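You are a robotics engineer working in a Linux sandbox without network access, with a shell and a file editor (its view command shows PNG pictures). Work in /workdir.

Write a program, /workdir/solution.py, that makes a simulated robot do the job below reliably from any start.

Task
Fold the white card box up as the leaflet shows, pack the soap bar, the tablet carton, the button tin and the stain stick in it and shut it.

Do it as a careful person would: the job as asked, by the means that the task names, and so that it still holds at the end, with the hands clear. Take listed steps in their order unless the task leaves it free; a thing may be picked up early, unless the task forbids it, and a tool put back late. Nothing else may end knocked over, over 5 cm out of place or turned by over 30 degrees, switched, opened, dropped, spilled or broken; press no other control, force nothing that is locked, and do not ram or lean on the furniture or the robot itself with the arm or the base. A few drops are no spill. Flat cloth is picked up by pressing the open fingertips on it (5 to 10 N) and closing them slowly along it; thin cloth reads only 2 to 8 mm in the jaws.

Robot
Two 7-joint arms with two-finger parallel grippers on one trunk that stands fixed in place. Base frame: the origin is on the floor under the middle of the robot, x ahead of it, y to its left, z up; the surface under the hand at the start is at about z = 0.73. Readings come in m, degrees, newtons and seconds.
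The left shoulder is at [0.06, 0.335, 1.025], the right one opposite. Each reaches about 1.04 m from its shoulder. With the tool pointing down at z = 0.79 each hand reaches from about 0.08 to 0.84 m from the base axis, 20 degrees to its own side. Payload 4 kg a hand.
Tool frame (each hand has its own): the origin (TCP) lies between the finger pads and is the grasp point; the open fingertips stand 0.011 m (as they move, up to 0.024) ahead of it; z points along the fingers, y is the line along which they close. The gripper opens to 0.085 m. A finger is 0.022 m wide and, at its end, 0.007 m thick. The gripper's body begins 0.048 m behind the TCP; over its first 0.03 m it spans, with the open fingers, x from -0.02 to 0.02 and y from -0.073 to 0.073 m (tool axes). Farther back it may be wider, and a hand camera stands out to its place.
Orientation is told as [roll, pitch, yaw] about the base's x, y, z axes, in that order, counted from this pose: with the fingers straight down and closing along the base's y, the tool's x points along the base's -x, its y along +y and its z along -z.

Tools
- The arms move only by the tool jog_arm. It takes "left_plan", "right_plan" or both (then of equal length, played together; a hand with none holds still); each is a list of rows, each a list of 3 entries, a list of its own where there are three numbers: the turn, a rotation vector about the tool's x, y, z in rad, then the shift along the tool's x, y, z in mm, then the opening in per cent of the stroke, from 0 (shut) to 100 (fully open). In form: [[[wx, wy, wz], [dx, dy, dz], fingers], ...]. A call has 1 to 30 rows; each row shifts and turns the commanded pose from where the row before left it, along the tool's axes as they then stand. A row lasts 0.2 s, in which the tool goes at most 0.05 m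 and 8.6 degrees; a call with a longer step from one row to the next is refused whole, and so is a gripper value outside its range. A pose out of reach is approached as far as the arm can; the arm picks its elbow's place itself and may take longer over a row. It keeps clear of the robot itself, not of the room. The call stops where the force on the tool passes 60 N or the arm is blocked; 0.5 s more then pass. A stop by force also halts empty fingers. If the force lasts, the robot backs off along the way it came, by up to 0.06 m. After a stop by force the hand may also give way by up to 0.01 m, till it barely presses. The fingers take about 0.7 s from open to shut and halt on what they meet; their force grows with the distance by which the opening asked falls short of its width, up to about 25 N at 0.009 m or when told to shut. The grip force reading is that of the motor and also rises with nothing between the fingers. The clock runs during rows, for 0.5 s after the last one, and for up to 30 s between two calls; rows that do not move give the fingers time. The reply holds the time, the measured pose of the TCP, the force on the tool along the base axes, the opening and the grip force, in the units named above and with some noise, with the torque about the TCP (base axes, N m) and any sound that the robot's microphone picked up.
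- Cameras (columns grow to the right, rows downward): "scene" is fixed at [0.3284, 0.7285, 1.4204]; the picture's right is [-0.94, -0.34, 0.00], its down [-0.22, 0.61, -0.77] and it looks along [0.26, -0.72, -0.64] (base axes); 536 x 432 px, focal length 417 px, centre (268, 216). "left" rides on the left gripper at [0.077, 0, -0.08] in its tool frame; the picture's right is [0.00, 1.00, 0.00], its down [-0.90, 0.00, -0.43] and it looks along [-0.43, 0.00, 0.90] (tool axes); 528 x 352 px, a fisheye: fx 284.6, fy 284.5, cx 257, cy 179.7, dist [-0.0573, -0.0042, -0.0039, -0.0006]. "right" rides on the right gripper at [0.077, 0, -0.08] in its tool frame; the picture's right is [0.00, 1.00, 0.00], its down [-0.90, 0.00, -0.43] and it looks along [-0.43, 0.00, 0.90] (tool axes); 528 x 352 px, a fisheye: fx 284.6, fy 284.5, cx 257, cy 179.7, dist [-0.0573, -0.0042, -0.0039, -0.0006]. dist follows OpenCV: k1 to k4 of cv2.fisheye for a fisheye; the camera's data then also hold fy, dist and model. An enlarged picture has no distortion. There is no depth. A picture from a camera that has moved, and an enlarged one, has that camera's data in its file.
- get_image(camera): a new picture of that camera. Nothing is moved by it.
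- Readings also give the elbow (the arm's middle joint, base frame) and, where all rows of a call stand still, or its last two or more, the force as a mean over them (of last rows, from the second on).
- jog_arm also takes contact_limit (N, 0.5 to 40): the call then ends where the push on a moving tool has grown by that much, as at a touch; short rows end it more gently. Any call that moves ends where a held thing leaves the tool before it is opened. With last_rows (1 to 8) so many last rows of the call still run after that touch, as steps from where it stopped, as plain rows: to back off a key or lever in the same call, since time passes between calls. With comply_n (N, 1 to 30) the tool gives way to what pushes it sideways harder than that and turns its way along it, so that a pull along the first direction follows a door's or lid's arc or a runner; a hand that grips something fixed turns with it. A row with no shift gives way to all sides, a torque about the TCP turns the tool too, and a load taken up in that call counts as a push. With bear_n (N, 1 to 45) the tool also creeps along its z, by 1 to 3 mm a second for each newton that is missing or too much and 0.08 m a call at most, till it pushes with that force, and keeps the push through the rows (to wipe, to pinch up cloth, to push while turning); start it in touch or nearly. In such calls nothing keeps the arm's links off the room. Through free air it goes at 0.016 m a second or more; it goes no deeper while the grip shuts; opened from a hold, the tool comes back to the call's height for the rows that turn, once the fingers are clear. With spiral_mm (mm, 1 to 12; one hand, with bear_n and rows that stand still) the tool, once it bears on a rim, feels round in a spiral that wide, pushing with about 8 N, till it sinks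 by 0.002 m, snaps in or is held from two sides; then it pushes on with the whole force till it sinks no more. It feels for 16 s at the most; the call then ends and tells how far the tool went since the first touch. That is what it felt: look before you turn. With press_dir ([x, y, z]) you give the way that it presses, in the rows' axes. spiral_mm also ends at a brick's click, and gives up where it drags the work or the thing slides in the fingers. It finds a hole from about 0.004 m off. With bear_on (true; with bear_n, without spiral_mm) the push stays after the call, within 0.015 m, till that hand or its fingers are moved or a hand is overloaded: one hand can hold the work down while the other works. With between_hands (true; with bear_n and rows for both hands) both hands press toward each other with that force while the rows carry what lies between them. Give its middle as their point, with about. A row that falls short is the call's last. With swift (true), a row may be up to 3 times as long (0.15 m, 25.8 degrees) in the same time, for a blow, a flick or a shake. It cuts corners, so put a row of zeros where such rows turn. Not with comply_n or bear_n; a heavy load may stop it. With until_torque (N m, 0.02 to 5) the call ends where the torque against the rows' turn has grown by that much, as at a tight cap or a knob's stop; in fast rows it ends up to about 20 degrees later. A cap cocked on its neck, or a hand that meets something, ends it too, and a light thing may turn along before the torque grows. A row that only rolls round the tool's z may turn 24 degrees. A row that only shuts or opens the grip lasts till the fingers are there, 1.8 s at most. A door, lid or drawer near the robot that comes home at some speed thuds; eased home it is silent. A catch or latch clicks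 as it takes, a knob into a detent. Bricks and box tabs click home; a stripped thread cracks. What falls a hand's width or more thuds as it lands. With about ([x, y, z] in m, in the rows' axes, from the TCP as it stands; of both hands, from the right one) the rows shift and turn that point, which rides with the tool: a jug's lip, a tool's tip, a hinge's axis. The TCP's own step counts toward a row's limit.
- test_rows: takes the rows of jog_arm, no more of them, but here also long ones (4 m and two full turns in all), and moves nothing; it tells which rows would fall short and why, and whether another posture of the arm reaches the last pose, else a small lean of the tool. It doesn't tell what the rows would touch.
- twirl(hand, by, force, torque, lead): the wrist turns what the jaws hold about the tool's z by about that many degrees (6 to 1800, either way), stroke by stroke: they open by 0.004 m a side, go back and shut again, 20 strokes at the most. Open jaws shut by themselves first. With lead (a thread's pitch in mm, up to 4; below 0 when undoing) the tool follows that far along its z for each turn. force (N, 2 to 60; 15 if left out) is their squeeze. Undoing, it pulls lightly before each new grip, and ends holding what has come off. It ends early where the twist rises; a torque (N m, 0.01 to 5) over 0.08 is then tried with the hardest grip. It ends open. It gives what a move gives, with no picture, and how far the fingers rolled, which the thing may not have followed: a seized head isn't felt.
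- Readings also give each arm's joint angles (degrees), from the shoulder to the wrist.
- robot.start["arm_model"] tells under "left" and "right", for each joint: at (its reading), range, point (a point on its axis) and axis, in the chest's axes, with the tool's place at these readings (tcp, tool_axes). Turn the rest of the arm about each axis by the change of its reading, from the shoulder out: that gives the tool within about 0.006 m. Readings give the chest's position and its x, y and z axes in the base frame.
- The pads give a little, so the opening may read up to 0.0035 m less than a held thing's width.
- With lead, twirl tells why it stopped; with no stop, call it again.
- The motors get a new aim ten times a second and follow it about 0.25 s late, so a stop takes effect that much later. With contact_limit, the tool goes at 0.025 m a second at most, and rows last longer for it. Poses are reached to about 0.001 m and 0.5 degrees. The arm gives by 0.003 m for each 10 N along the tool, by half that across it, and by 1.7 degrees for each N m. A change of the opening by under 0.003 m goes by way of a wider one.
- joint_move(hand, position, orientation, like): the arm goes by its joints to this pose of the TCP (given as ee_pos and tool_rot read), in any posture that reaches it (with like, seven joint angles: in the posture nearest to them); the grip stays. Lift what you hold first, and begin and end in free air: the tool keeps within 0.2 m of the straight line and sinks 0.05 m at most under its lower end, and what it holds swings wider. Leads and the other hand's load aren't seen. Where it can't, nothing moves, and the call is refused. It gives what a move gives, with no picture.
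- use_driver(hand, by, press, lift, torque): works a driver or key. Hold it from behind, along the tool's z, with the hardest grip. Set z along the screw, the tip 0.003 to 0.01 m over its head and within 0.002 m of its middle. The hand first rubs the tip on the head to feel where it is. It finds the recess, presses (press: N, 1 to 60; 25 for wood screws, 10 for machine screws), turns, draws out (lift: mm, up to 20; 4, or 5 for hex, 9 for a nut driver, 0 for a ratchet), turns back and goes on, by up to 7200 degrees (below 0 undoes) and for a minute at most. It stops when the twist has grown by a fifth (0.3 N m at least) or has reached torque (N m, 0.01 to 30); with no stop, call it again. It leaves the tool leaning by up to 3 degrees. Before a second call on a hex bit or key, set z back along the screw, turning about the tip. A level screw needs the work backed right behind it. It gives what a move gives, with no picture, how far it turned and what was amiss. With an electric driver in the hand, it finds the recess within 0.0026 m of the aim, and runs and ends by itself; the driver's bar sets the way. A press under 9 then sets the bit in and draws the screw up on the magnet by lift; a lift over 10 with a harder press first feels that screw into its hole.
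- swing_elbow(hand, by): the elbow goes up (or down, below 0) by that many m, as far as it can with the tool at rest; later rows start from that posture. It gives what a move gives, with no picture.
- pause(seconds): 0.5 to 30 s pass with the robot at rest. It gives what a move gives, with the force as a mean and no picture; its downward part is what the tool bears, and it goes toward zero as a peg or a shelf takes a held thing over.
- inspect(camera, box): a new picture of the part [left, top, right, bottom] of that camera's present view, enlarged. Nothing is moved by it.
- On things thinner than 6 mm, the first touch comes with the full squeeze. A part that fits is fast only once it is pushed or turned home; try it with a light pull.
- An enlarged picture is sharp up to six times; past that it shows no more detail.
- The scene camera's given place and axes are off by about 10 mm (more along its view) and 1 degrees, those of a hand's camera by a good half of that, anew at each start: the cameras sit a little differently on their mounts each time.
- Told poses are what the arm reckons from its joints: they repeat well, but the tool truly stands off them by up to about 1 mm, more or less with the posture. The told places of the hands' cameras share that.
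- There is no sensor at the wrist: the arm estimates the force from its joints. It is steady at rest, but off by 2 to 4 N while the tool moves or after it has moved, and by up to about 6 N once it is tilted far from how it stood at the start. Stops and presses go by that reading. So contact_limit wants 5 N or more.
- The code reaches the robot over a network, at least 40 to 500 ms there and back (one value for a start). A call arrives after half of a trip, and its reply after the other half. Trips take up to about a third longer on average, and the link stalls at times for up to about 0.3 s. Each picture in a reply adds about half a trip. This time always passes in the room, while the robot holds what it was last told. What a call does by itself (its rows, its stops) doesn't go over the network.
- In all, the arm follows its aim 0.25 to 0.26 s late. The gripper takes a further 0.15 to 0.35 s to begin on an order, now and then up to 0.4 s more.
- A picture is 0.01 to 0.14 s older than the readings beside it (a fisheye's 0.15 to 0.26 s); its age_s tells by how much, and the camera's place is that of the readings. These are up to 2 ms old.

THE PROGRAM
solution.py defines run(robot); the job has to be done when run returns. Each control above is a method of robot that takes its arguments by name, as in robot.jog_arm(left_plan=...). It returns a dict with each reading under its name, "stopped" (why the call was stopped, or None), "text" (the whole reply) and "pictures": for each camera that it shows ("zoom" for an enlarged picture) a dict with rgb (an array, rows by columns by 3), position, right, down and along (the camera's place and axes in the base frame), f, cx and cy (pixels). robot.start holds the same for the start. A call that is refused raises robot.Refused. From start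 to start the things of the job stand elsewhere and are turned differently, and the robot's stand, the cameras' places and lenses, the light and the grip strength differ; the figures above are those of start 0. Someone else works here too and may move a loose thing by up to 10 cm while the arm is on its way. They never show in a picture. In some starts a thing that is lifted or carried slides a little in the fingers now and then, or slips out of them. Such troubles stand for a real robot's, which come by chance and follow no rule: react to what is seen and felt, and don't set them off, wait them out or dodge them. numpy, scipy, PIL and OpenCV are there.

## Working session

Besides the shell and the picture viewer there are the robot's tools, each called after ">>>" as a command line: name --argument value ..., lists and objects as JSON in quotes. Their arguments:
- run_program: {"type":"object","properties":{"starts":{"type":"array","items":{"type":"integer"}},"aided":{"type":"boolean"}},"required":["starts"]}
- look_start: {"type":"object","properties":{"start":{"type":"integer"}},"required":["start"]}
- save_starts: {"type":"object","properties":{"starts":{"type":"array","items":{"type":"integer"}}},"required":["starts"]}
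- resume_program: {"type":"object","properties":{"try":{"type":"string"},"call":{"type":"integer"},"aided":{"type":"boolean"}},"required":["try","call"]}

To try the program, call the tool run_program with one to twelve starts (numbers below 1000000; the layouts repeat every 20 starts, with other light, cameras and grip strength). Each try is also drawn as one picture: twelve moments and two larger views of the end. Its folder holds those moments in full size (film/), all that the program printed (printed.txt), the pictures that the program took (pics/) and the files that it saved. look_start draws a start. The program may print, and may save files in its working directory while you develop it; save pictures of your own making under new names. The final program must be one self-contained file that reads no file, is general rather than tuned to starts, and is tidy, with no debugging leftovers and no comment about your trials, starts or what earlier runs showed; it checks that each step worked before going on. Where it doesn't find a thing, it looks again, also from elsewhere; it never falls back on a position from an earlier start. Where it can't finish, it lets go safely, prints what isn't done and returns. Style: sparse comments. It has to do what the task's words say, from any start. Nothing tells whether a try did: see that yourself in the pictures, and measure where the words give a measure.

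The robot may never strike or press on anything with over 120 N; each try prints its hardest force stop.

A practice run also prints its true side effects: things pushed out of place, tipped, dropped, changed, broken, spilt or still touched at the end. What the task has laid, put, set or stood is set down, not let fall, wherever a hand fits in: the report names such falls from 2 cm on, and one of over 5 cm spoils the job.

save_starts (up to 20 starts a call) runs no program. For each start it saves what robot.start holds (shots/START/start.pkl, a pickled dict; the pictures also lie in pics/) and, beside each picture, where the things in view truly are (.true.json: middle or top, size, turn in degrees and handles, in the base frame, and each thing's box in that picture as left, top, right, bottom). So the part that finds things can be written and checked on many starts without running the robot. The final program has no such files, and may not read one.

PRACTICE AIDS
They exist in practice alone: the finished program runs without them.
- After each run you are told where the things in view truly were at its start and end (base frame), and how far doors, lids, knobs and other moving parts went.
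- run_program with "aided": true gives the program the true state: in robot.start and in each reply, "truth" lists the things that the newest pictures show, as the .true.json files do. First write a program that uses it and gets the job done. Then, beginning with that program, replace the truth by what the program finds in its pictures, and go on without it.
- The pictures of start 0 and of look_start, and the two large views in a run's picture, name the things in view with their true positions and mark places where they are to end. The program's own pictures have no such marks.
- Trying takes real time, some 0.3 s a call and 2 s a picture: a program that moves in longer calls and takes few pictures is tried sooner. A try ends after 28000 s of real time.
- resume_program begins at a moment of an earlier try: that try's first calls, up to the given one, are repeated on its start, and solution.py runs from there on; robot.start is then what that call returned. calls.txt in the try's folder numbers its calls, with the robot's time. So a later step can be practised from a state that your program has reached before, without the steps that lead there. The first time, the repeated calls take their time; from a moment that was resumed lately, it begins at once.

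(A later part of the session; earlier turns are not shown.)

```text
truly, parts that move: white card box inner wall turns from 90 (shut) to 0 (open) degrees: -0 at the start, -0 to 108.7 on the way, 92.8 at the end; white card box wall top turns from 90 (shut) to 0 (open) degrees: -0 at the start, -0 to 97.8 on the way, 86.4 at the end; white card box right lid wing turns from 90 (shut) to 0 (open) degrees: 0 at the start, -0.4 to 163.4 on the way, 96.1 at the end; white card box lid turns from 90 (shut) to 0 (open) degrees: 0 at the start, -4.1 to 92.7 on the way, 92.7 at the end; white card box lid flap turns from 90 (shut) to 0 (open) degrees: 0 at the start, -0.8 to 117.9 on the way, 87.1 at the end; white card box front wall turns from 90 (shut) to 0 (open) degrees: -0 at the start, -0.1 to 90.5 on the way, 89.5 at the end; white card box right front ear turns from 90 (shut) to 0 (open) degrees: -0 at the start, -53.1 to 148.9 on the way, 89.6 at the end; white card box left front ear turns from 90 (shut) to 0 (open) degrees: -0 at the start, -67.1 to 149.4 on the way, 89.6 at the end
The box is folded, packed and shut.

start 403: the program ran to its end; ended at 584 s after 262 calls; force stops 0; side effects: none; picture: runs/028_start403/film.png
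truly, at the start (base frame, m): white card box middle [0.54, 0.045, 0.743], turned 179.0 degrees; soap bar middle [0.583, 0.329, 0.752], turned -134.0 degrees; white card box inside top [0.54, 0.043, 0.745], turned 179.0 degrees; tablet carton middle [0.488, 0.35, 0.752], turned 160.0 degrees; button tin middle [0.667, -0.292, 0.751], turned 76.0 degrees; stain stick middle [0.424, -0.362, 0.752], turned 97.0 degrees; white card box wall top middle [0.542, 0.188, 0.743], turned to -0.0 degrees (shut 90.0, open 0.0); white card box inner wall middle [0.542, 0.218, 0.743], turned to -0.0 degrees (shut 90.0, open 0.0); white card box front wall middle [0.541, 0.158, 0.743], turned to -0.0 degrees (shut 90.0, open 0.0); white card box right front ear middle [0.418, 0.159, 0.743], turned to -0.0 degrees (shut 90.0, open 0.0); white card box left front ear middle [0.664, 0.156, 0.743], turned to -0.0 degrees (shut 90.0, open 0.0); white card box right side middle [0.417, 0.047, 0.743], turned to 0.0 degrees (shut 90.0, open 0.0); white card box left side middle [0.663, 0.043, 0.743], turned to 0.0 degrees (shut 90.0, open 0.0); laundry kit board middle [0.539, -0.027, 0.736], turned -91.0 degrees; white card box right lid wing middle [0.424, -0.178, 0.743], turned to 0.0 degrees (shut 90.0, open 0.0); white card box right back ear middle [0.415, -0.066, 0.743], turned to 0.0 degrees (shut 90.0, open 0.0)
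truly, at the end (base frame, m): white card box back wall middle [0.508, -0.032, 0.77], turned to 87.8 degrees (shut 90.0, open 0.0); white card box lid middle [0.508, 0.049, 0.796], turned to 92.6 degrees (shut 90.0, open 0.0); white card box right lid wing middle [0.418, 0.052, 0.775], turned to 95.5 degrees (shut 90.0, open 0.0); white card box right side middle [0.412, 0.056, 0.77], turned to 89.8 degrees (shut 90.0, open 0.0); laundry kit board middle [0.539, -0.027, 0.736], turned -91.0 degrees; white card box left lid wing middle [0.598, 0.052, 0.775], turned to 95.1 degrees (shut 90.0, open 0.0); white card box left side middle [0.605, 0.055, 0.77], turned to 89.4 degrees (shut 90.0, open 0.0); white card box wall top middle [0.508, 0.139, 0.797], turned to 86.9 degrees (shut 90.0, open 0.0); white card box inner wall middle [0.508, 0.135, 0.771], turned to 92.3 degrees (shut 90.0, open 0.0); white card box front wall middle [0.508, 0.143, 0.77], turned to 89.5 degrees (shut 90.0, open 0.0); dryer ball middle [0.682, -0.66, 0.756], turned -176.0 degrees; ball holder middle [0.509, -0.73, 0.742], turned -90.0 degrees; laundry kit leaflet middle [0.858, -0.124, 0.863], turned -85.0 degrees
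truly, parts that move: white card box wall top turns from 90 (shut) to 0 (open) degrees: -0 at the start, -0 to 97.6 on the way, 86.9 at the end; white card box inner wall turns from 90 (shut) to 0 (open) degrees: -0 at the start, -0 to 109.4 on the way, 92.3 at the end; white card box front wall turns from 90 (shut) to 0 (open) degrees: -0 at the start, -0 to 90.5 on the way, 89.5 at the end; white card box right front ear turns from 90 (shut) to 0 (open) degrees: -0 at the start, -56.9 to 153.2 on the way, 89.6 at the end; white card box left front ear turns from 90 (shut) to 0 (open) degrees: -0 at the start, -32.6 to 149.7 on the way, 89.6 at the end; white card box right side turns from 90 (shut) to 0 (open) degrees: 0 at the start, 0 to 154.4 on the way, 89.8 at the end; white card box left side turns from 90 (shut) to 0 (open) degrees: 0 at the start, 0 to 148.1 on the way, 89.4 at the end; white card box right lid wing turns from 90 (shut) to 0 (open) degrees: 0 at the start, -0.7 to 162.4 on the way, 95.5 at the end
packing the soap bar: it is no longer where it was seen
The box is folded, packed and shut.

start 404: the program ran to its end; ended at 574 s after 273 calls; force stops 0; side effects: none; picture: runs/028_start404/film.png
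truly, at the start (base frame, m): white card box middle [0.539, 0.039, 0.743], turned 180.0 degrees; soap bar middle [0.562, 0.375, 0.752], turned -28.0 degrees; white card box inside top [0.539, 0.038, 0.745], turned 180.0 degrees; tablet carton middle [0.395, 0.239, 0.752], turned -137.0 degrees; button tin middle [0.666, -0.415, 0.751], turned 5.0 degrees; stain stick middle [0.576, -0.425, 0.752], turned 93.0 degrees; white card box front wall middle [0.539, 0.153, 0.743], turned to -0.0 degrees (shut 90.0, open 0.0); white card box wall top middle [0.54, 0.183, 0.743], turned to -0.0 degrees (shut 90.0, open 0.0); white card box inner wall middle [0.54, 0.212, 0.743], turned to -0.0 degrees (shut 90.0, open 0.0); white card box right front ear middle [0.416, 0.152, 0.743], turned to -0.0 degrees (shut 90.0, open 0.0); white card box left front ear middle [0.662, 0.152, 0.743], turned to -0.0 degrees (shut 90.0, open 0.0); white card box right side middle [0.416, 0.04, 0.743], turned to 0.0 degrees (shut 90.0, open 0.0); white card box left side middle [0.662, 0.039, 0.743], turned to 0.0 degrees (shut 90.0, open 0.0); laundry kit board middle [0.539, -0.032, 0.736], turned -90.0 degrees; white card box right lid wing middle [0.426, -0.185, 0.743], turned to 0.0 degrees (shut 90.0, open 0.0); white card box back wall middle [0.539, -0.074, 0.743], turned to -0.0 degrees (shut 90.0, open 0.0)
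truly, at the end (base frame, m): white card box middle [0.507, 0.047, 0.743], turned -178.0 degrees; white card box back wall middle [0.51, -0.04, 0.77], turned to 89.0 degrees (shut 90.0, open 0.0); white card box lid middle [0.507, 0.041, 0.796], turned to 91.3 degrees (shut 90.0, open 0.0); white card box right lid wing middle [0.418, 0.041, 0.776], turned to 96.0 degrees (shut 90.0, open 0.0); white card box right side middle [0.41, 0.044, 0.77], turned to 89.3 degrees (shut 90.0, open 0.0); laundry kit board middle [0.539, -0.032, 0.736], turned -90.0 degrees; white card box left lid wing middle [0.597, 0.048, 0.776], turned to 97.7 degrees (shut 90.0, open 0.0); white card box left side middle [0.604, 0.05, 0.77], turned to 89.3 degrees (shut 90.0, open 0.0); white card box wall top middle [0.504, 0.13, 0.797], turned to 86.3 degrees (shut 90.0, open 0.0); white card box lid flap middle [0.505, 0.123, 0.774], turned to 88.7 degrees (shut 90.0, open 0.0); white card box inner wall middle [0.504, 0.127, 0.771], turned to 92.9 degrees (shut 90.0, open 0.0); white card box front wall middle [0.504, 0.134, 0.77], turned to 89.5 degrees (shut 90.0, open 0.0); dryer ball middle [0.682, -0.66, 0.756], turned -176.0 degrees; ball holder middle [0.509, -0.73, 0.742], turned -90.0 degrees
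truly, parts that move: white card box front wall turns from 90 (shut) to 0 (open) degrees: -0 at the start, -0.1 to 90.5 on the way, 89.5 at the end; white card box wall top turns from 90 (shut) to 0 (open) degrees: -0 at the start, -0 to 97.6 on the way, 86.3 at the end; white card box inner wall turns from 90 (shut) to 0 (open) degrees: -0 at the start, -0 to 108.6 on the way, 92.9 at the end; white card box right front ear turns from 90 (shut) to 0 (open) degrees: -0 at the start, -27.9 to 150.7 on the way, 89.6 at the end; white card box left front ear turns from 90 (shut) to 0 (open) degrees: -0 at the start, -36.3 to 153.3 on the way, 89.6 at the end; white card box right side turns from 90 (shut) to 0 (open) degrees: 0 at the start, 0 to 146.8 on the way, 89.3 at the end; white card box left side turns from 90 (shut) to 0 (open) degrees: 0 at the start, 0 to 149 on the way, 89.3 at the end; white card box right lid wing turns from 90 (shut) to 0 (open) degrees: 0 at the start, -0.2 to 163.9 on the way, 96 at the end
packing the stain stick: it is no longer where it was seen
The box is folded, packed and shut.

start 405: the program ran to its end; ended at 552 s after 257 calls; force stops 0; side effects: none; picture: runs/028_start405/film.png
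truly, at the start (base frame, m): white card box middle [0.509, 0.089, 0.743], turned 176.0 degrees; soap bar middle [0.537, 0.39, 0.752], turned 155.0 degrees; white card box inside top [0.508, 0.087, 0.745], turned 176.0 degrees; tablet carton middle [0.655, 0.366, 0.752], turned -65.0 degrees; button tin middle [0.571, -0.37, 0.751], turned 153.0 degrees; stain stick middle [0.393, -0.324, 0.752], turned -88.0 degrees; white card box inner wall middle [0.519, 0.261, 0.743], turned to 0.0 degrees (shut 90.0, open 0.0); white card box wall top middle [0.517, 0.231, 0.743], turned to -0.0 degrees (shut 90.0, open 0.0); white card box front wall middle [0.516, 0.202, 0.743], turned to -0.0 degrees (shut 90.0, open 0.0); white card box lid middle [0.495, -0.132, 0.743], turned to 0.0 degrees (shut 90.0, open 0.0); white card box left front ear middle [0.638, 0.193, 0.743], turned to -0.0 degrees (shut 90.0, open 0.0); white card box right lid wing middle [0.382, -0.129, 0.743], turned to 0.0 degrees (shut 90.0, open 0.0); white card box right front ear middle [0.393, 0.208, 0.743], turned to -0.0 degrees (shut 90.0, open 0.0); white card box back wall middle [0.501, -0.025, 0.743], turned to -0.0 degrees (shut 90.0, open 0.0); white card box right back ear middle [0.379, -0.016, 0.743], turned to 0.0 degrees (shut 90.0, open 0.0); white card box lid flap middle [0.488, -0.236, 0.743], turned to 0.0 degrees (shut 90.0, open 0.0)
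truly, at the end (base frame, m): white card box back wall middle [0.485, 0.013, 0.77], turned to 87.8 degrees (shut 90.0, open 0.0); white card box lid middle [0.484, 0.094, 0.796], turned to 92.8 degrees (shut 90.0, open 0.0); white card box right side middle [0.387, 0.1, 0.77], turned to 89.7 degrees (shut 90.0, open 0.0); laundry kit board middle [0.499, 0.034, 0.736], turned -90.0 degrees; white card box left lid wing middle [0.573, 0.098, 0.775], turned to 97.7 degrees (shut 90.0, open 0.0); white card box left side middle [0.58, 0.102, 0.77], turned to 89.9 degrees (shut 90.0, open 0.0); white card box wall top middle [0.483, 0.185, 0.797], turned to 86.7 degrees (shut 90.0, open 0.0); white card box inner wall middle [0.483, 0.181, 0.771], turned to 92.5 degrees (shut 90.0, open 0.0); white card box front wall middle [0.483, 0.188, 0.77], turned to 89.5 degrees (shut 90.0, open 0.0); dryer ball middle [0.632, -0.611, 0.756], turned -176.0 degrees; ball holder middle [0.459, -0.68, 0.742], turned -90.0 degrees; laundry kit leaflet middle [0.798, 0.072, 0.863], turned -91.0 degrees
truly, parts that move: white card box inner wall turns from 90 (shut) to 0 (open) degrees: 0 at the start, 0 to 108.2 on the way, 92.5 at the end; white card box wall top turns from 90 (shut) to 0 (open) degrees: -0 at the start, -0 to 97.7 on the way, 86.7 at the end; white card box front wall turns from 90 (shut) to 0 (open) degrees: -0 at the start, -0 to 90.5 on the way, 89.5 at the end; white card box lid turns from 90 (shut) to 0 (open) degrees: 0 at the start, -3.8 to 92.8 on the way, 92.8 at the end; white card box left front ear turns from 90 (shut) to 0 (open) degrees: -0 at the start, -64.3 to 150 on the way, 89.6 at the end; white card box right lid wing turns from 90 (shut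) to 0 (open) degrees: 0 at the start, -0.2 to 162.8 on the way, 95.7 at the end; white card box right front ear turns from 90 (shut) to 0 (open) degrees: -0 at the start, -65.7 to 152.9 on the way, 89.6 at the end; white card box back wall turns from 90 (shut) to 0 (open) degrees: -0 at the start, -0.2 to 90.5 on the way, 87.8 at the end
The box is folded, packed and shut.

start 406: the program ran to its end; ended at 562 s after 254 calls; force stops 0; side effects: none; picture: runs/028_start406/film.png
truly, at the start (base frame, m): white card box middle [0.489, 0.226, 0.743], turned 180.0 degrees; soap bar middle [0.585, 0.522, 0.752], turned 75.0 degrees; white card box inside top [0.489, 0.224, 0.745], turned 180.0 degrees; tablet carton middle [0.429, 0.528, 0.752], turned 16.0 degrees; button tin middle [0.369, -0.246, 0.751], turned 164.0 degrees; stain stick middle [0.339, -0.158, 0.752], turned -174.0 degrees; white card box right lid wing middle [0.375, 0.002, 0.743], turned to 0.0 degrees (shut 90.0, open 0.0); white card box right back ear middle [0.366, 0.114, 0.743], turned to 0.0 degrees (shut 90.0, open 0.0); white card box lid middle [0.488, 0.005, 0.743], turned to 0.0 degrees (shut 90.0, open 0.0); white card box back wall middle [0.489, 0.113, 0.743], turned to -0.0 degrees (shut 90.0, open 0.0); white card box lid flap middle [0.488, -0.099, 0.743], turned to 0.0 degrees (shut 90.0, open 0.0); laundry kit board middle [0.489, 0.154, 0.736], turned -90.0 degrees; white card box right side middle [0.366, 0.227, 0.743], turned to 0.0 degrees (shut 90.0, open 0.0); white card box inner wall middle [0.49, 0.398, 0.743], turned to -0.0 degrees (shut 90.0, open 0.0); white card box wall top middle [0.49, 0.369, 0.743], turned to -0.0 degrees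 (shut 90.0, open 0.0); white card box left lid wing middle [0.601, 0.001, 0.743], turned to 0.0 degrees (shut 90.0, open 0.0)
truly, at the end (base frame, m): white card box back wall middle [0.487, 0.145, 0.77], turned to 87.8 degrees (shut 90.0, open 0.0); white card box lid middle [0.486, 0.226, 0.795], turned to 93.0 degrees (shut 90.0, open 0.0); white card box right lid wing middle [0.397, 0.228, 0.775], turned to 96.7 degrees (shut 90.0, open 0.0); laundry kit board middle [0.489, 0.154, 0.736], turned -90.0 degrees; white card box right side middle [0.39, 0.232, 0.77], turned to 89.9 degrees (shut 90.0, open 0.0); white card box left lid wing middle [0.576, 0.23, 0.775], turned to 95.5 degrees (shut 90.0, open 0.0); white card box left side middle [0.583, 0.234, 0.77], turned to 90.0 degrees (shut 90.0, open 0.0); white card box wall top middle [0.485, 0.316, 0.797], turned to 87.3 degrees (shut 90.0, open 0.0); white card box inner wall middle [0.485, 0.313, 0.771], turned to 91.9 degrees (shut 90.0, open 0.0); white card box front wall middle [0.485, 0.32, 0.77], turned to 89.5 degrees (shut 90.0, open 0.0); laundry kit leaflet middle [0.805, 0.021, 0.863], turned -85.0 degrees; dryer ball middle [0.632, -0.511, 0.756], turned -176.0 degrees; ball holder middle [0.459, -0.58, 0.742], turned -90.0 degrees
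truly, parts that move: white card box right lid wing turns from 90 (shut) to 0 (open) degrees: 0 at the start, 0 to 164.4 on the way, 96.7 at the end; white card box right back ear turns from 90 (shut) to 0 (open) degrees: 0 at the start, -61.2 to 160.3 on the way, 91.3 at the end; white card box lid turns from 90 (shut) to 0 (open) degrees: 0 at the start, -4 to 93 on the way, 93 at the end; white card box back wall turns from 90 (shut) to 0 (open) degrees: -0 at the start, -0.2 to 90.5 on the way, 87.8 at the end; white card box lid flap turns from 90 (shut) to 0 (open) degrees: 0 at the start, -1 to 117.7 on the way, 86.8 at the end; white card box right side turns from 90 (shut) to 0 (open) degrees: 0 at the start, 0 to 155.7 on the way, 89.9 at the end; white card box inner wall turns from 90 (shut) to 0 (open) degrees: -0 at the start, -0 to 110.2 on the way, 91.9 at the end; white card box wall top turns from 90 (shut) to 0 (open) degrees: -0 at the start, -0 to 97.6 on the way, 87.3 at the end
The box is folded, packed and shut.

start 407: the program ran to its end; ended at 569 s after 253 calls; force stops 0; side effects: none; picture: runs/028_start407/film.png
truly, at the start (base frame, m): white card box middle [0.483, 0.158, 0.743], turned -180.0 degrees; soap bar middle [0.626, 0.427, 0.752], turned -146.0 degrees; white card box inside top [0.483, 0.156, 0.745], turned -180.0 degrees; tablet carton middle [0.348, 0.408, 0.752], turned -39.0 degrees; button tin middle [0.393, -0.351, 0.751], turned -169.0 degrees; stain stick middle [0.478, -0.276, 0.752], turned -141.0 degrees; white card box inner wall middle [0.482, 0.33, 0.743], turned to -0.0 degrees (shut 90.0, open 0.0); white card box left front ear middle [0.605, 0.271, 0.743], turned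 to -0.0 degrees (shut 90.0, open 0.0); white card box wall top middle [0.482, 0.301, 0.743], turned to -0.0 degrees (shut 90.0, open 0.0); white card box front wall middle [0.482, 0.271, 0.743], turned to -0.0 degrees (shut 90.0, open 0.0); white card box left side middle [0.606, 0.159, 0.743], turned to 0.0 degrees (shut 90.0, open 0.0); white card box lid middle [0.484, -0.063, 0.743], turned to 0.0 degrees (shut 90.0, open 0.0); white card box right front ear middle [0.359, 0.27, 0.743], turned to -0.0 degrees (shut 90.0, open 0.0); white card box right lid wing middle [0.372, -0.068, 0.743], turned to 0.0 degrees (shut 90.0, open 0.0); white card box lid flap middle [0.485, -0.167, 0.743], turned to 0.0 degrees (shut 90.0, open 0.0); white card box back wall middle [0.484, 0.045, 0.743], turned to -0.0 degrees (shut 90.0, open 0.0)
truly, at the end (base frame, m): white card box back wall middle [0.491, 0.087, 0.77], turned to 87.7 degrees (shut 90.0, open 0.0); white card box lid middle [0.488, 0.167, 0.797], turned to 92.3 degrees (shut 90.0, open 0.0); laundry kit board middle [0.484, 0.086, 0.736], turned -90.0 degrees; white card box right lid wing middle [0.398, 0.167, 0.776], turned to 94.4 degrees (shut 90.0, open 0.0); white card box right side middle [0.391, 0.17, 0.77], turned to 89.7 degrees (shut 90.0, open 0.0); white card box left lid wing middle [0.578, 0.174, 0.776], turned to 96.5 degrees (shut 90.0, open 0.0); white card box left side middle [0.584, 0.178, 0.77], turned to 89.9 degrees (shut 90.0, open 0.0); white card box wall top middle [0.485, 0.258, 0.797], turned to 85.4 degrees (shut 90.0, open 0.0); white card box lid flap middle [0.485, 0.249, 0.774], turned to 87.5 degrees (shut 90.0, open 0.0); white card box inner wall middle [0.485,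 0.254, 0.771], turned to 93.8 degrees (shut 90.0, open 0.0); white card box front wall middle [0.485, 0.261, 0.77], turned to 89.5 degrees (shut 90.0, open 0.0); dryer ball middle [0.632, -0.561, 0.756], turned -176.0 degrees; laundry kit leaflet middle [0.817, 0.005, 0.863], turned -97.0 degrees; ball holder middle [0.459, -0.63, 0.742], turned -90.0 degrees
truly, parts that move: white card box inner wall turns from 90 (shut) to 0 (open) degrees: -0 at the start, -0 to 110.4 on the way, 93.8 at the end; white card box left front ear turns from 90 (shut) to 0 (open) degrees: -0 at the start, -56.5 to 151.1 on the way, 89.6 at the end; white card box wall top turns from 90 (shut) to 0 (open) degrees: -0 at the start, -0 to 97.6 on the way, 85.4 at the end; white card box front wall turns from 90 (shut) to 0 (open) degrees: -0 at the start, -0 to 90.5 on the way, 89.5 at the end; white card box left side turns from 90 (shut) to 0 (open) degrees: 0 at the start, 0 to 154.4 on the way, 89.9 at the end; white card box lid turns from 90 (shut) to 0 (open) degrees: 0 at the start, -3.8 to 92.3 on the way, 92.3 at the end; white card box right front ear turns from 90 (shut) to 0 (open) degrees: -0 at the start, -69.7 to 148.1 on the way, 89.6 at the end; white card box right lid wing turns from 90 (shut) to 0 (open) degrees: 0 at the start, 0 to 160.5 on the way, 94.4 at the end
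The box is folded, packed and shut.

start 408: the program ran to its end; ended at 664 s after 268 calls; force stops 0; side effects: none; picture: runs/028_start408/film.png
truly, at the start (base frame, m): white card box middle [0.549, 0.092, 0.743], turned -180.0 degrees; soap bar middle [0.671, 0.344, 0.752], turned 125.0 degrees; white card box inside top [0.549, 0.09, 0.745], turned -180.0 degrees; tablet carton middle [0.483, 0.407, 0.752], turned 136.0 degrees; button tin middle [0.603, -0.387, 0.751], turned 148.0 degrees; stain stick middle [0.421, -0.303, 0.752], turned 146.0 degrees; white card box right lid wing middle [0.436, -0.133, 0.743], turned to 0.0 degrees (shut 90.0, open 0.0); white card box right front ear middle [0.426, 0.204, 0.743], turned to -0.0 degrees (shut 90.0, open 0.0); white card box inner wall middle [0.549, 0.264, 0.743], turned to -0.0 degrees (shut 90.0, open 0.0); white card box wall top middle [0.549, 0.235, 0.743], turned to -0.0 degrees (shut 90.0, open 0.0); white card box right back ear middle [0.426, -0.021, 0.743], turned to 0.0 degrees (shut 90.0, open 0.0); white card box front wall middle [0.549, 0.205, 0.743], turned to -0.0 degrees (shut 90.0, open 0.0); white card box lid middle [0.549, -0.129, 0.743], turned to 0.0 degrees (shut 90.0, open 0.0); white card box back wall middle [0.549, -0.021, 0.743], turned to -0.0 degrees (shut 90.0, open 0.0); white card box lid flap middle [0.549, -0.233, 0.743], turned to 0.0 degrees (shut 90.0, open 0.0); laundry kit board middle [0.549, 0.02, 0.736], turned -90.0 degrees
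truly, at the end (base frame, m): white card box back wall middle [0.526, 0.012, 0.77], turned to 87.8 degrees (shut 90.0, open 0.0); white card box lid middle [0.526, 0.092, 0.796], turned to 92.7 degrees (shut 90.0, open 0.0); white card box right lid wing middle [0.436, 0.095, 0.775], turned to 96.7 degrees (shut 90.0, open 0.0); white card box right side middle [0.429, 0.099, 0.77], turned to 89.4 degrees (shut 90.0, open 0.0); laundry kit board middle [0.55, 0.02, 0.736], turned -90.0 degrees; white card box left lid wing middle [0.615, 0.096, 0.775], turned to 97.6 degrees (shut 90.0, open 0.0); white card box left side middle [0.622, 0.1, 0.77], turned to 89.9 degrees (shut 90.0, open 0.0); white card box wall top middle [0.525, 0.183, 0.797], turned to 88.9 degrees (shut 90.0, open 0.0); white card box inner wall middle [0.525, 0.179, 0.771], turned to 90.4 degrees (shut 90.0, open 0.0); white card box front wall middle [0.525, 0.186, 0.77], turned to 89.5 degrees (shut 90.0, open 0.0); dryer ball middle [0.682, -0.61, 0.756], turned -176.0 degrees; ball holder middle [0.509, -0.68, 0.742], turned -90.0 degrees; laundry kit leaflet middle [0.866, -0.058, 0.863], turned -84.0 degrees
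truly, parts that move: white card box right lid wing turns from 90 (shut) to 0 (open) degrees: 0 at the start, 0 to 164 on the way, 96.7 at the end; white card box right front ear turns from 90 (shut) to 0 (open) degrees: -0 at the start, -40 to 153.2 on the way, 89.6 at the end; white card box inner wall turns from 90 (shut) to 0 (open) degrees: -0 at the start, -0 to 108.6 on the way, 90.4 at the end; white card box wall top turns from 90 (shut) to 0 (open) degrees: -0 at the start, -0 to 97.6 on the way, 88.9 at the end; white card box right back ear turns from 90 (shut) to 0 (open) degrees: 0 at the start, -40 to 158.5 on the way, 91.5 at the end; white card box front wall turns from 90 (shut) to 0 (open) degrees: -0 at the start, -0 to 90.5 on the way, 89.5 at the end; white card box lid turns from 90 (shut) to 0 (open) degrees: 0 at the start, -3.9 to 92.7 on the way, 92.7 at the end; white card box back wall turns from 90 (shut) to 0 (open) degrees: -0 at the start, -0.1 to 90.5 on the way, 87.8 at the end
The box is folded, packed and shut.

start 409: the program ran to its end; ended at 640 s after 255 calls; force stops 0; side effects: none; picture: runs/028_start409/film.png
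truly, at the start (base frame, m): white card box middle [0.532, 0.109, 0.743], turned -180.0 degrees; soap bar middle [0.644, 0.363, 0.752], turned -27.0 degrees; white card box inside top [0.532, 0.107, 0.745], turned -180.0 degrees; tablet carton middle [0.429, 0.374, 0.752], turned -6.0 degrees; button tin middle [0.38, -0.304, 0.751], turned 72.0 degrees; stain stick middle [0.514, -0.411, 0.749], turned 21.0 degrees; white card box inner wall middle [0.531, 0.281, 0.743], turned to 0.0 degrees (shut 90.0, open 0.0); white card box wall top middle [0.531, 0.252, 0.743], turned to 0.0 degrees (shut 90.0, open 0.0); white card box lid middle [0.533, -0.113, 0.743], turned to 0.0 degrees (shut 90.0, open 0.0); white card box front wall middle [0.532, 0.222, 0.743], turned to -0.0 degrees (shut 90.0, open 0.0); white card box lid flap middle [0.534, -0.216, 0.743], turned to 0.0 degrees (shut 90.0, open 0.0); white card box right lid wing middle [0.421, -0.117, 0.743], turned to 0.0 degrees (shut 90.0, open 0.0); white card box left lid wing middle [0.646, -0.116, 0.743], turned to 0.0 degrees (shut 90.0, open 0.0); white card box back wall middle [0.533, -0.005, 0.743], turned to -0.0 degrees (shut 90.0, open 0.0); white card box right front ear middle [0.409, 0.22, 0.743], turned to -0.0 degrees (shut 90.0, open 0.0); white card box left front ear middle [0.655, 0.222, 0.743], turned to -0.0 degrees (shut 90.0, open 0.0)
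truly, at the end (base frame, m): white card box back wall middle [0.503, 0.033, 0.77], turned to 87.8 degrees (shut 90.0, open 0.0); white card box lid middle [0.501, 0.114, 0.796], turned to 92.3 degrees (shut 90.0, open 0.0); white card box right lid wing middle [0.411, 0.115, 0.776], turned to 96.8 degrees (shut 90.0, open 0.0); white card box right side middle [0.405, 0.119, 0.77], turned to 90.2 degrees (shut 90.0, open 0.0); laundry kit board middle [0.533, 0.037, 0.736], turned -90.0 degrees; white card box left lid wing middle [0.59, 0.119, 0.776], turned to 98.0 degrees (shut 90.0, open 0.0); white card box left side middle [0.597, 0.123, 0.77], turned to 90.2 degrees (shut 90.0, open 0.0); white card box wall top middle [0.499, 0.204, 0.797], turned to 86.2 degrees (shut 90.0, open 0.0); white card box lid flap middle [0.499, 0.196, 0.774], turned to 87.4 degrees (shut 90.0, open 0.0); white card box inner wall middle [0.499, 0.2, 0.771], turned to 93.0 degrees (shut 90.0, open 0.0); white card box front wall middle [0.499, 0.208, 0.77], turned to 89.5 degrees (shut 90.0, open 0.0); laundry kit leaflet middle [0.836, -0.11, 0.863], turned -87.0 degrees; dryer ball middle [0.682, -0.61, 0.756], turned -176.0 degrees; ball holder middle [0.509, -0.68, 0.742], turned -90.0 degrees
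truly, parts that move: white card box inner wall turns from 90 (shut) to 0 (open) degrees: 0 at the start, 0 to 108.3 on the way, 93 at the end; white card box wall top turns from 90 (shut) to 0 (open) degrees: 0 at the start, 0 to 97.7 on the way, 86.2 at the end; white card box lid turns from 90 (shut) to 0 (open) degrees: 0 at the start, -4 to 92.3 on the way, 92.3 at the end; white card box front wall turns from 90 (shut) to 0 (open) degrees: -0 at the start, -0 to 90.5 on the way, 89.5 at the end; white card box lid flap turns from 90 (shut) to 0 (open) degrees: 0 at the start, -1.1 to 117.5 on the way, 87.4 at the end; white card box right lid wing turns from 90 (shut) to 0 (open) degrees: 0 at the start, 0 to 163.9 on the way, 96.8 at the end; white card box left lid wing turns from 90 (shut) to 0 (open) degrees: 0 at the start, 0 to 166.4 on the way, 98 at the end; white card box back wall turns from 90 (shut) to 0 (open) degrees: -0 at the start, -0.4 to 90.5 on the way, 87.8 at the end
The box is folded, packed and shut.

start 410: the program ran to its end; ended at 642 s after 252 calls; force stops 0; side effects: none; picture: runs/028_start410/film.png
truly, at the start (base frame, m): white card box middle [0.449, 0.042, 0.743], turned -180.0 degrees; soap bar middle [0.603, 0.285, 0.752], turned -12.0 degrees; white card box inside top [0.449, 0.04, 0.745], turned -180.0 degrees; tablet carton middle [0.422, 0.385, 0.752], turned 131.0 degrees; button tin middle [0.358, -0.376, 0.751], turned -114.0 degrees; stain stick middle [0.482, -0.443, 0.752], turned 16.0 degrees; white card box lid middle [0.449, -0.179, 0.743], turned to 0.0 degrees (shut 90.0, open 0.0); white card box left lid wing middle [0.562, -0.183, 0.743], turned to 0.0 degrees (shut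 90.0, open 0.0); white card box lid flap middle [0.449, -0.283, 0.743], turned to 0.0 degrees (shut 90.0, open 0.0); white card box wall top middle [0.449, 0.185, 0.743], turned to -0.0 degrees (shut 90.0, open 0.0); white card box left front ear middle [0.572, 0.154, 0.743], turned to -0.0 degrees (shut 90.0, open 0.0); white card box front wall middle [0.449, 0.155, 0.743], turned to -0.0 degrees (shut 90.0, open 0.0); white card box inner wall middle [0.449, 0.214, 0.743], turned to -0.0 degrees (shut 90.0, open 0.0); white card box back wall middle [0.449, -0.071, 0.743], turned to -0.0 degrees (shut 90.0, open 0.0); white card box left back ear middle [0.572, -0.071, 0.743], turned to 0.0 degrees (shut 90.0, open 0.0); white card box right lid wing middle [0.336, -0.183, 0.743], turned to 0.0 degrees (shut 90.0, open 0.0)
truly, at the end (base frame, m): white card box middle [0.475, 0.048, 0.743], turned -178.0 degrees; white card box back wall middle [0.477, -0.04, 0.77], turned to 87.8 degrees (shut 90.0, open 0.0); white card box lid middle [0.475, 0.041, 0.796], turned to 92.5 degrees (shut 90.0, open 0.0); laundry kit board middle [0.449, -0.03, 0.736], turned -90.0 degrees; white card box right lid wing middle [0.386, 0.041, 0.776], turned to 98.1 degrees (shut 90.0, open 0.0); white card box right side middle [0.378, 0.045, 0.77], turned to 90.0 degrees (shut 90.0, open 0.0); white card box left lid wing middle [0.564, 0.046, 0.776], turned to 99.2 degrees (shut 90.0, open 0.0); white card box left side middle [0.571, 0.05, 0.77], turned to 90.0 degrees (shut 90.0, open 0.0); white card box wall top middle [0.472, 0.131, 0.797], turned to 87.2 degrees (shut 90.0, open 0.0); white card box lid flap middle [0.473, 0.123, 0.774], turned to 87.3 degrees (shut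 90.0, open 0.0); white card box inner wall middle [0.473, 0.127, 0.771], turned to 92.0 degrees (shut 90.0, open 0.0); white card box front wall middle [0.472, 0.134, 0.77], turned to 89.5 degrees (shut 90.0, open 0.0); dryer ball middle [0.582, -0.661, 0.756], turned -176.0 degrees; laundry kit leaflet middle [0.776, -0.039, 0.863], turned -78.0 degrees; ball holder middle [0.409, -0.73, 0.742], turned -90.0 degrees; dryer ball middle [0.66, -0.702, 0.756], turned -35.0 degrees
truly, parts that move: white card box lid turns from 90 (shut) to 0 (open) degrees: 0 at the start, -4.2 to 92.5 on the way, 92.5 at the end; white card box left lid wing turns from 90 (shut) to 0 (open) degrees: 0 at the start, 0 to 168 on the way, 99.2 at the end; white card box lid flap turns from 90 (shut) to 0 (open) degrees: 0 at the start, -1 to 117.7 on the way, 87.3 at the end; white card box wall top turns from 90 (shut) to 0 (open) degrees: -0 at the start, -0 to 97.6 on the way, 87.2 at the end; white card box left front ear turns from 90 (shut) to 0 (open) degrees: -0 at the start, -68.1 to 151.1 on the way, 89.6 at the end; white card box front wall turns from 90 (shut) to 0 (open) degrees: -0 at the start, -0 to 90.5 on the way, 89.5 at the end; white card box inner wall turns from 90 (shut) to 0 (open) degrees: -0 at the start, -0 to 110.4 on the way, 92 at the end; white card box back wall turns from 90 (shut) to 0 (open) degrees: -0 at the start, -0.2 to 90.5 on the way, 87.8 at the end
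The box is folded, packed and shut.

start 411: the program ran to its end; ended at 683 s after 307 calls; force stops 0; side effects: none; picture: runs/028_start411/film.png
truly, at the start (base frame, m): white card box middle [0.582, 0.126, 0.743], turned 180.0 degrees; soap bar middle [0.719, 0.398, 0.752], turned 85.0 degrees; white card box inside top [0.582, 0.124, 0.745], turned 180.0 degrees; tablet carton middle [0.447, 0.378, 0.752], turned 36.0 degrees; button tin middle [0.617, -0.318, 0.751], turned 114.0 degrees; stain stick middle [0.528, -0.343, 0.752], turned 5.0 degrees; white card box lid middle [0.581, -0.096, 0.743], turned to 0.0 degrees (shut 90.0, open 0.0); white card box right lid wing middle [0.468, -0.099, 0.743], turned to 0.0 degrees (shut 90.0, open 0.0); white card box lid flap middle [0.581, -0.199, 0.743], turned to 0.0 degrees (shut 90.0, open 0.0); white card box back wall middle [0.581, 0.012, 0.743], turned to -0.0 degrees (shut 90.0, open 0.0); white card box right back ear middle [0.458, 0.013, 0.743], turned to 0.0 degrees (shut 90.0, open 0.0); white card box left lid wing middle [0.694, -0.099, 0.743], turned to 0.0 degrees (shut 90.0, open 0.0); white card box right front ear middle [0.459, 0.239, 0.743], turned to -0.0 degrees (shut 90.0, open 0.0); laundry kit board middle [0.581, 0.054, 0.736], turned -90.0 degrees; white card box wall top middle [0.582, 0.269, 0.743], turned to -0.0 degrees (shut 90.0, open 0.0); white card box left back ear middle [0.704, 0.013, 0.743], turned to 0.0 degrees (shut 90.0, open 0.0)
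truly, at the end (base frame, m): white card box back wall middle [0.553, 0.052, 0.77], turned to 87.8 degrees (shut 90.0, open 0.0); white card box lid middle [0.554, 0.133, 0.796], turned to 92.4 degrees (shut 90.0, open 0.0); white card box right lid wing middle [0.464, 0.136, 0.776], turned to 95.7 degrees (shut 90.0, open 0.0); laundry kit board middle [0.582, 0.054, 0.736], turned -90.0 degrees; white card box right side middle [0.457, 0.14, 0.77], turned to 89.7 degrees (shut 90.0, open 0.0); white card box left lid wing middle [0.643, 0.136, 0.776], turned to 96.4 degrees (shut 90.0, open 0.0); white card box left side middle [0.65, 0.14, 0.77], turned to 89.3 degrees (shut 90.0, open 0.0); white card box wall top middle [0.554, 0.223, 0.797], turned to 84.6 degrees (shut 90.0, open 0.0); white card box lid flap middle [0.554, 0.215, 0.774], turned to 87.4 degrees (shut 90.0, open 0.0); white card box inner wall middle [0.554, 0.22, 0.771], turned to 94.6 degrees (shut 90.0, open 0.0); white card box front wall middle [0.554, 0.227, 0.77], turned to 89.5 degrees (shut 90.0, open 0.0); dryer ball middle [0.732, -0.56, 0.756], turned -176.0 degrees; ball holder middle [0.559, -0.63, 0.742], turned -90.0 degrees; laundry kit leaflet middle [0.883, 0.047, 0.863], turned -90.0 degrees
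truly, parts that move: white card box lid turns from 90 (shut) to 0 (open) degrees: 0 at the start, -4 to 92.4 on the way, 92.4 at the end; white card box right lid wing turns from 90 (shut) to 0 (open) degrees: 0 at the start, -0.1 to 162.7 on the way, 95.7 at the end; white card box lid flap turns from 90 (shut) to 0 (open) degrees: 0 at the start, -1.2 to 118.1 on the way, 87.4 at the end; white card box back wall turns from 90 (shut) to 0 (open) degrees: -0 at the start, -0.4 to 90.5 on the way, 87.8 at the end; white card box right back ear turns from 90 (shut) to 0 (open) degrees: 0 at the start, -40.9 to 159.4 on the way, 91.1 at the end; white card box left lid wing turns from 90 (shut) to 0 (open) degrees: 0 at the start, 0 to 164.1 on the way, 96.4 at the end; white card box right front ear turns from 90 (shut) to 0 (open) degrees: -0 at the start, -41 to 151.2 on the way, 89.6 at the end; white card box wall top turns from 90 (shut) to 0 (open) degrees: -0 at the start, -0 to 97.7 on the way, 84.6 at the end
packing the soap bar: stopped in row 3 (left hand): the held thing left the tool; the commanded pose is now the measured one
packing the tablet carton: stopped in row 7 (left hand): the held thing left the tool; the commanded pose is now the measured one
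The box is folded, packed and shut.
```

```bash
cd /workdir; ls runs/028_start400 runs/028_start400/film | head -50; cat runs/028_start400/printed.txt; cmp solution.py dev/main_028.py && echo same; wc -l solution.py
```

```text
runs/028_start400:
calls.txt
film
film.png
pics
printed.txt
solution.py

runs/028_start400/film:
00_0s.png
01_11s.png
02_26s.png
03_38s.png
04_50s.png
05_63s.png
06_78s.png
07_91s.png
08_107s.png
09_121s.png
10_139s.png
11_149s.png
Stopped: folding the near side up did not work. Not done: folding the near side up; folding the far side up; folding the ears in; locking the front wall; folding the lid, its wings and its flap; packing the soap bar; packing the tablet carton; packing the button tin; packing the stain stick; shutting the box.
same
1220 solution.py
```

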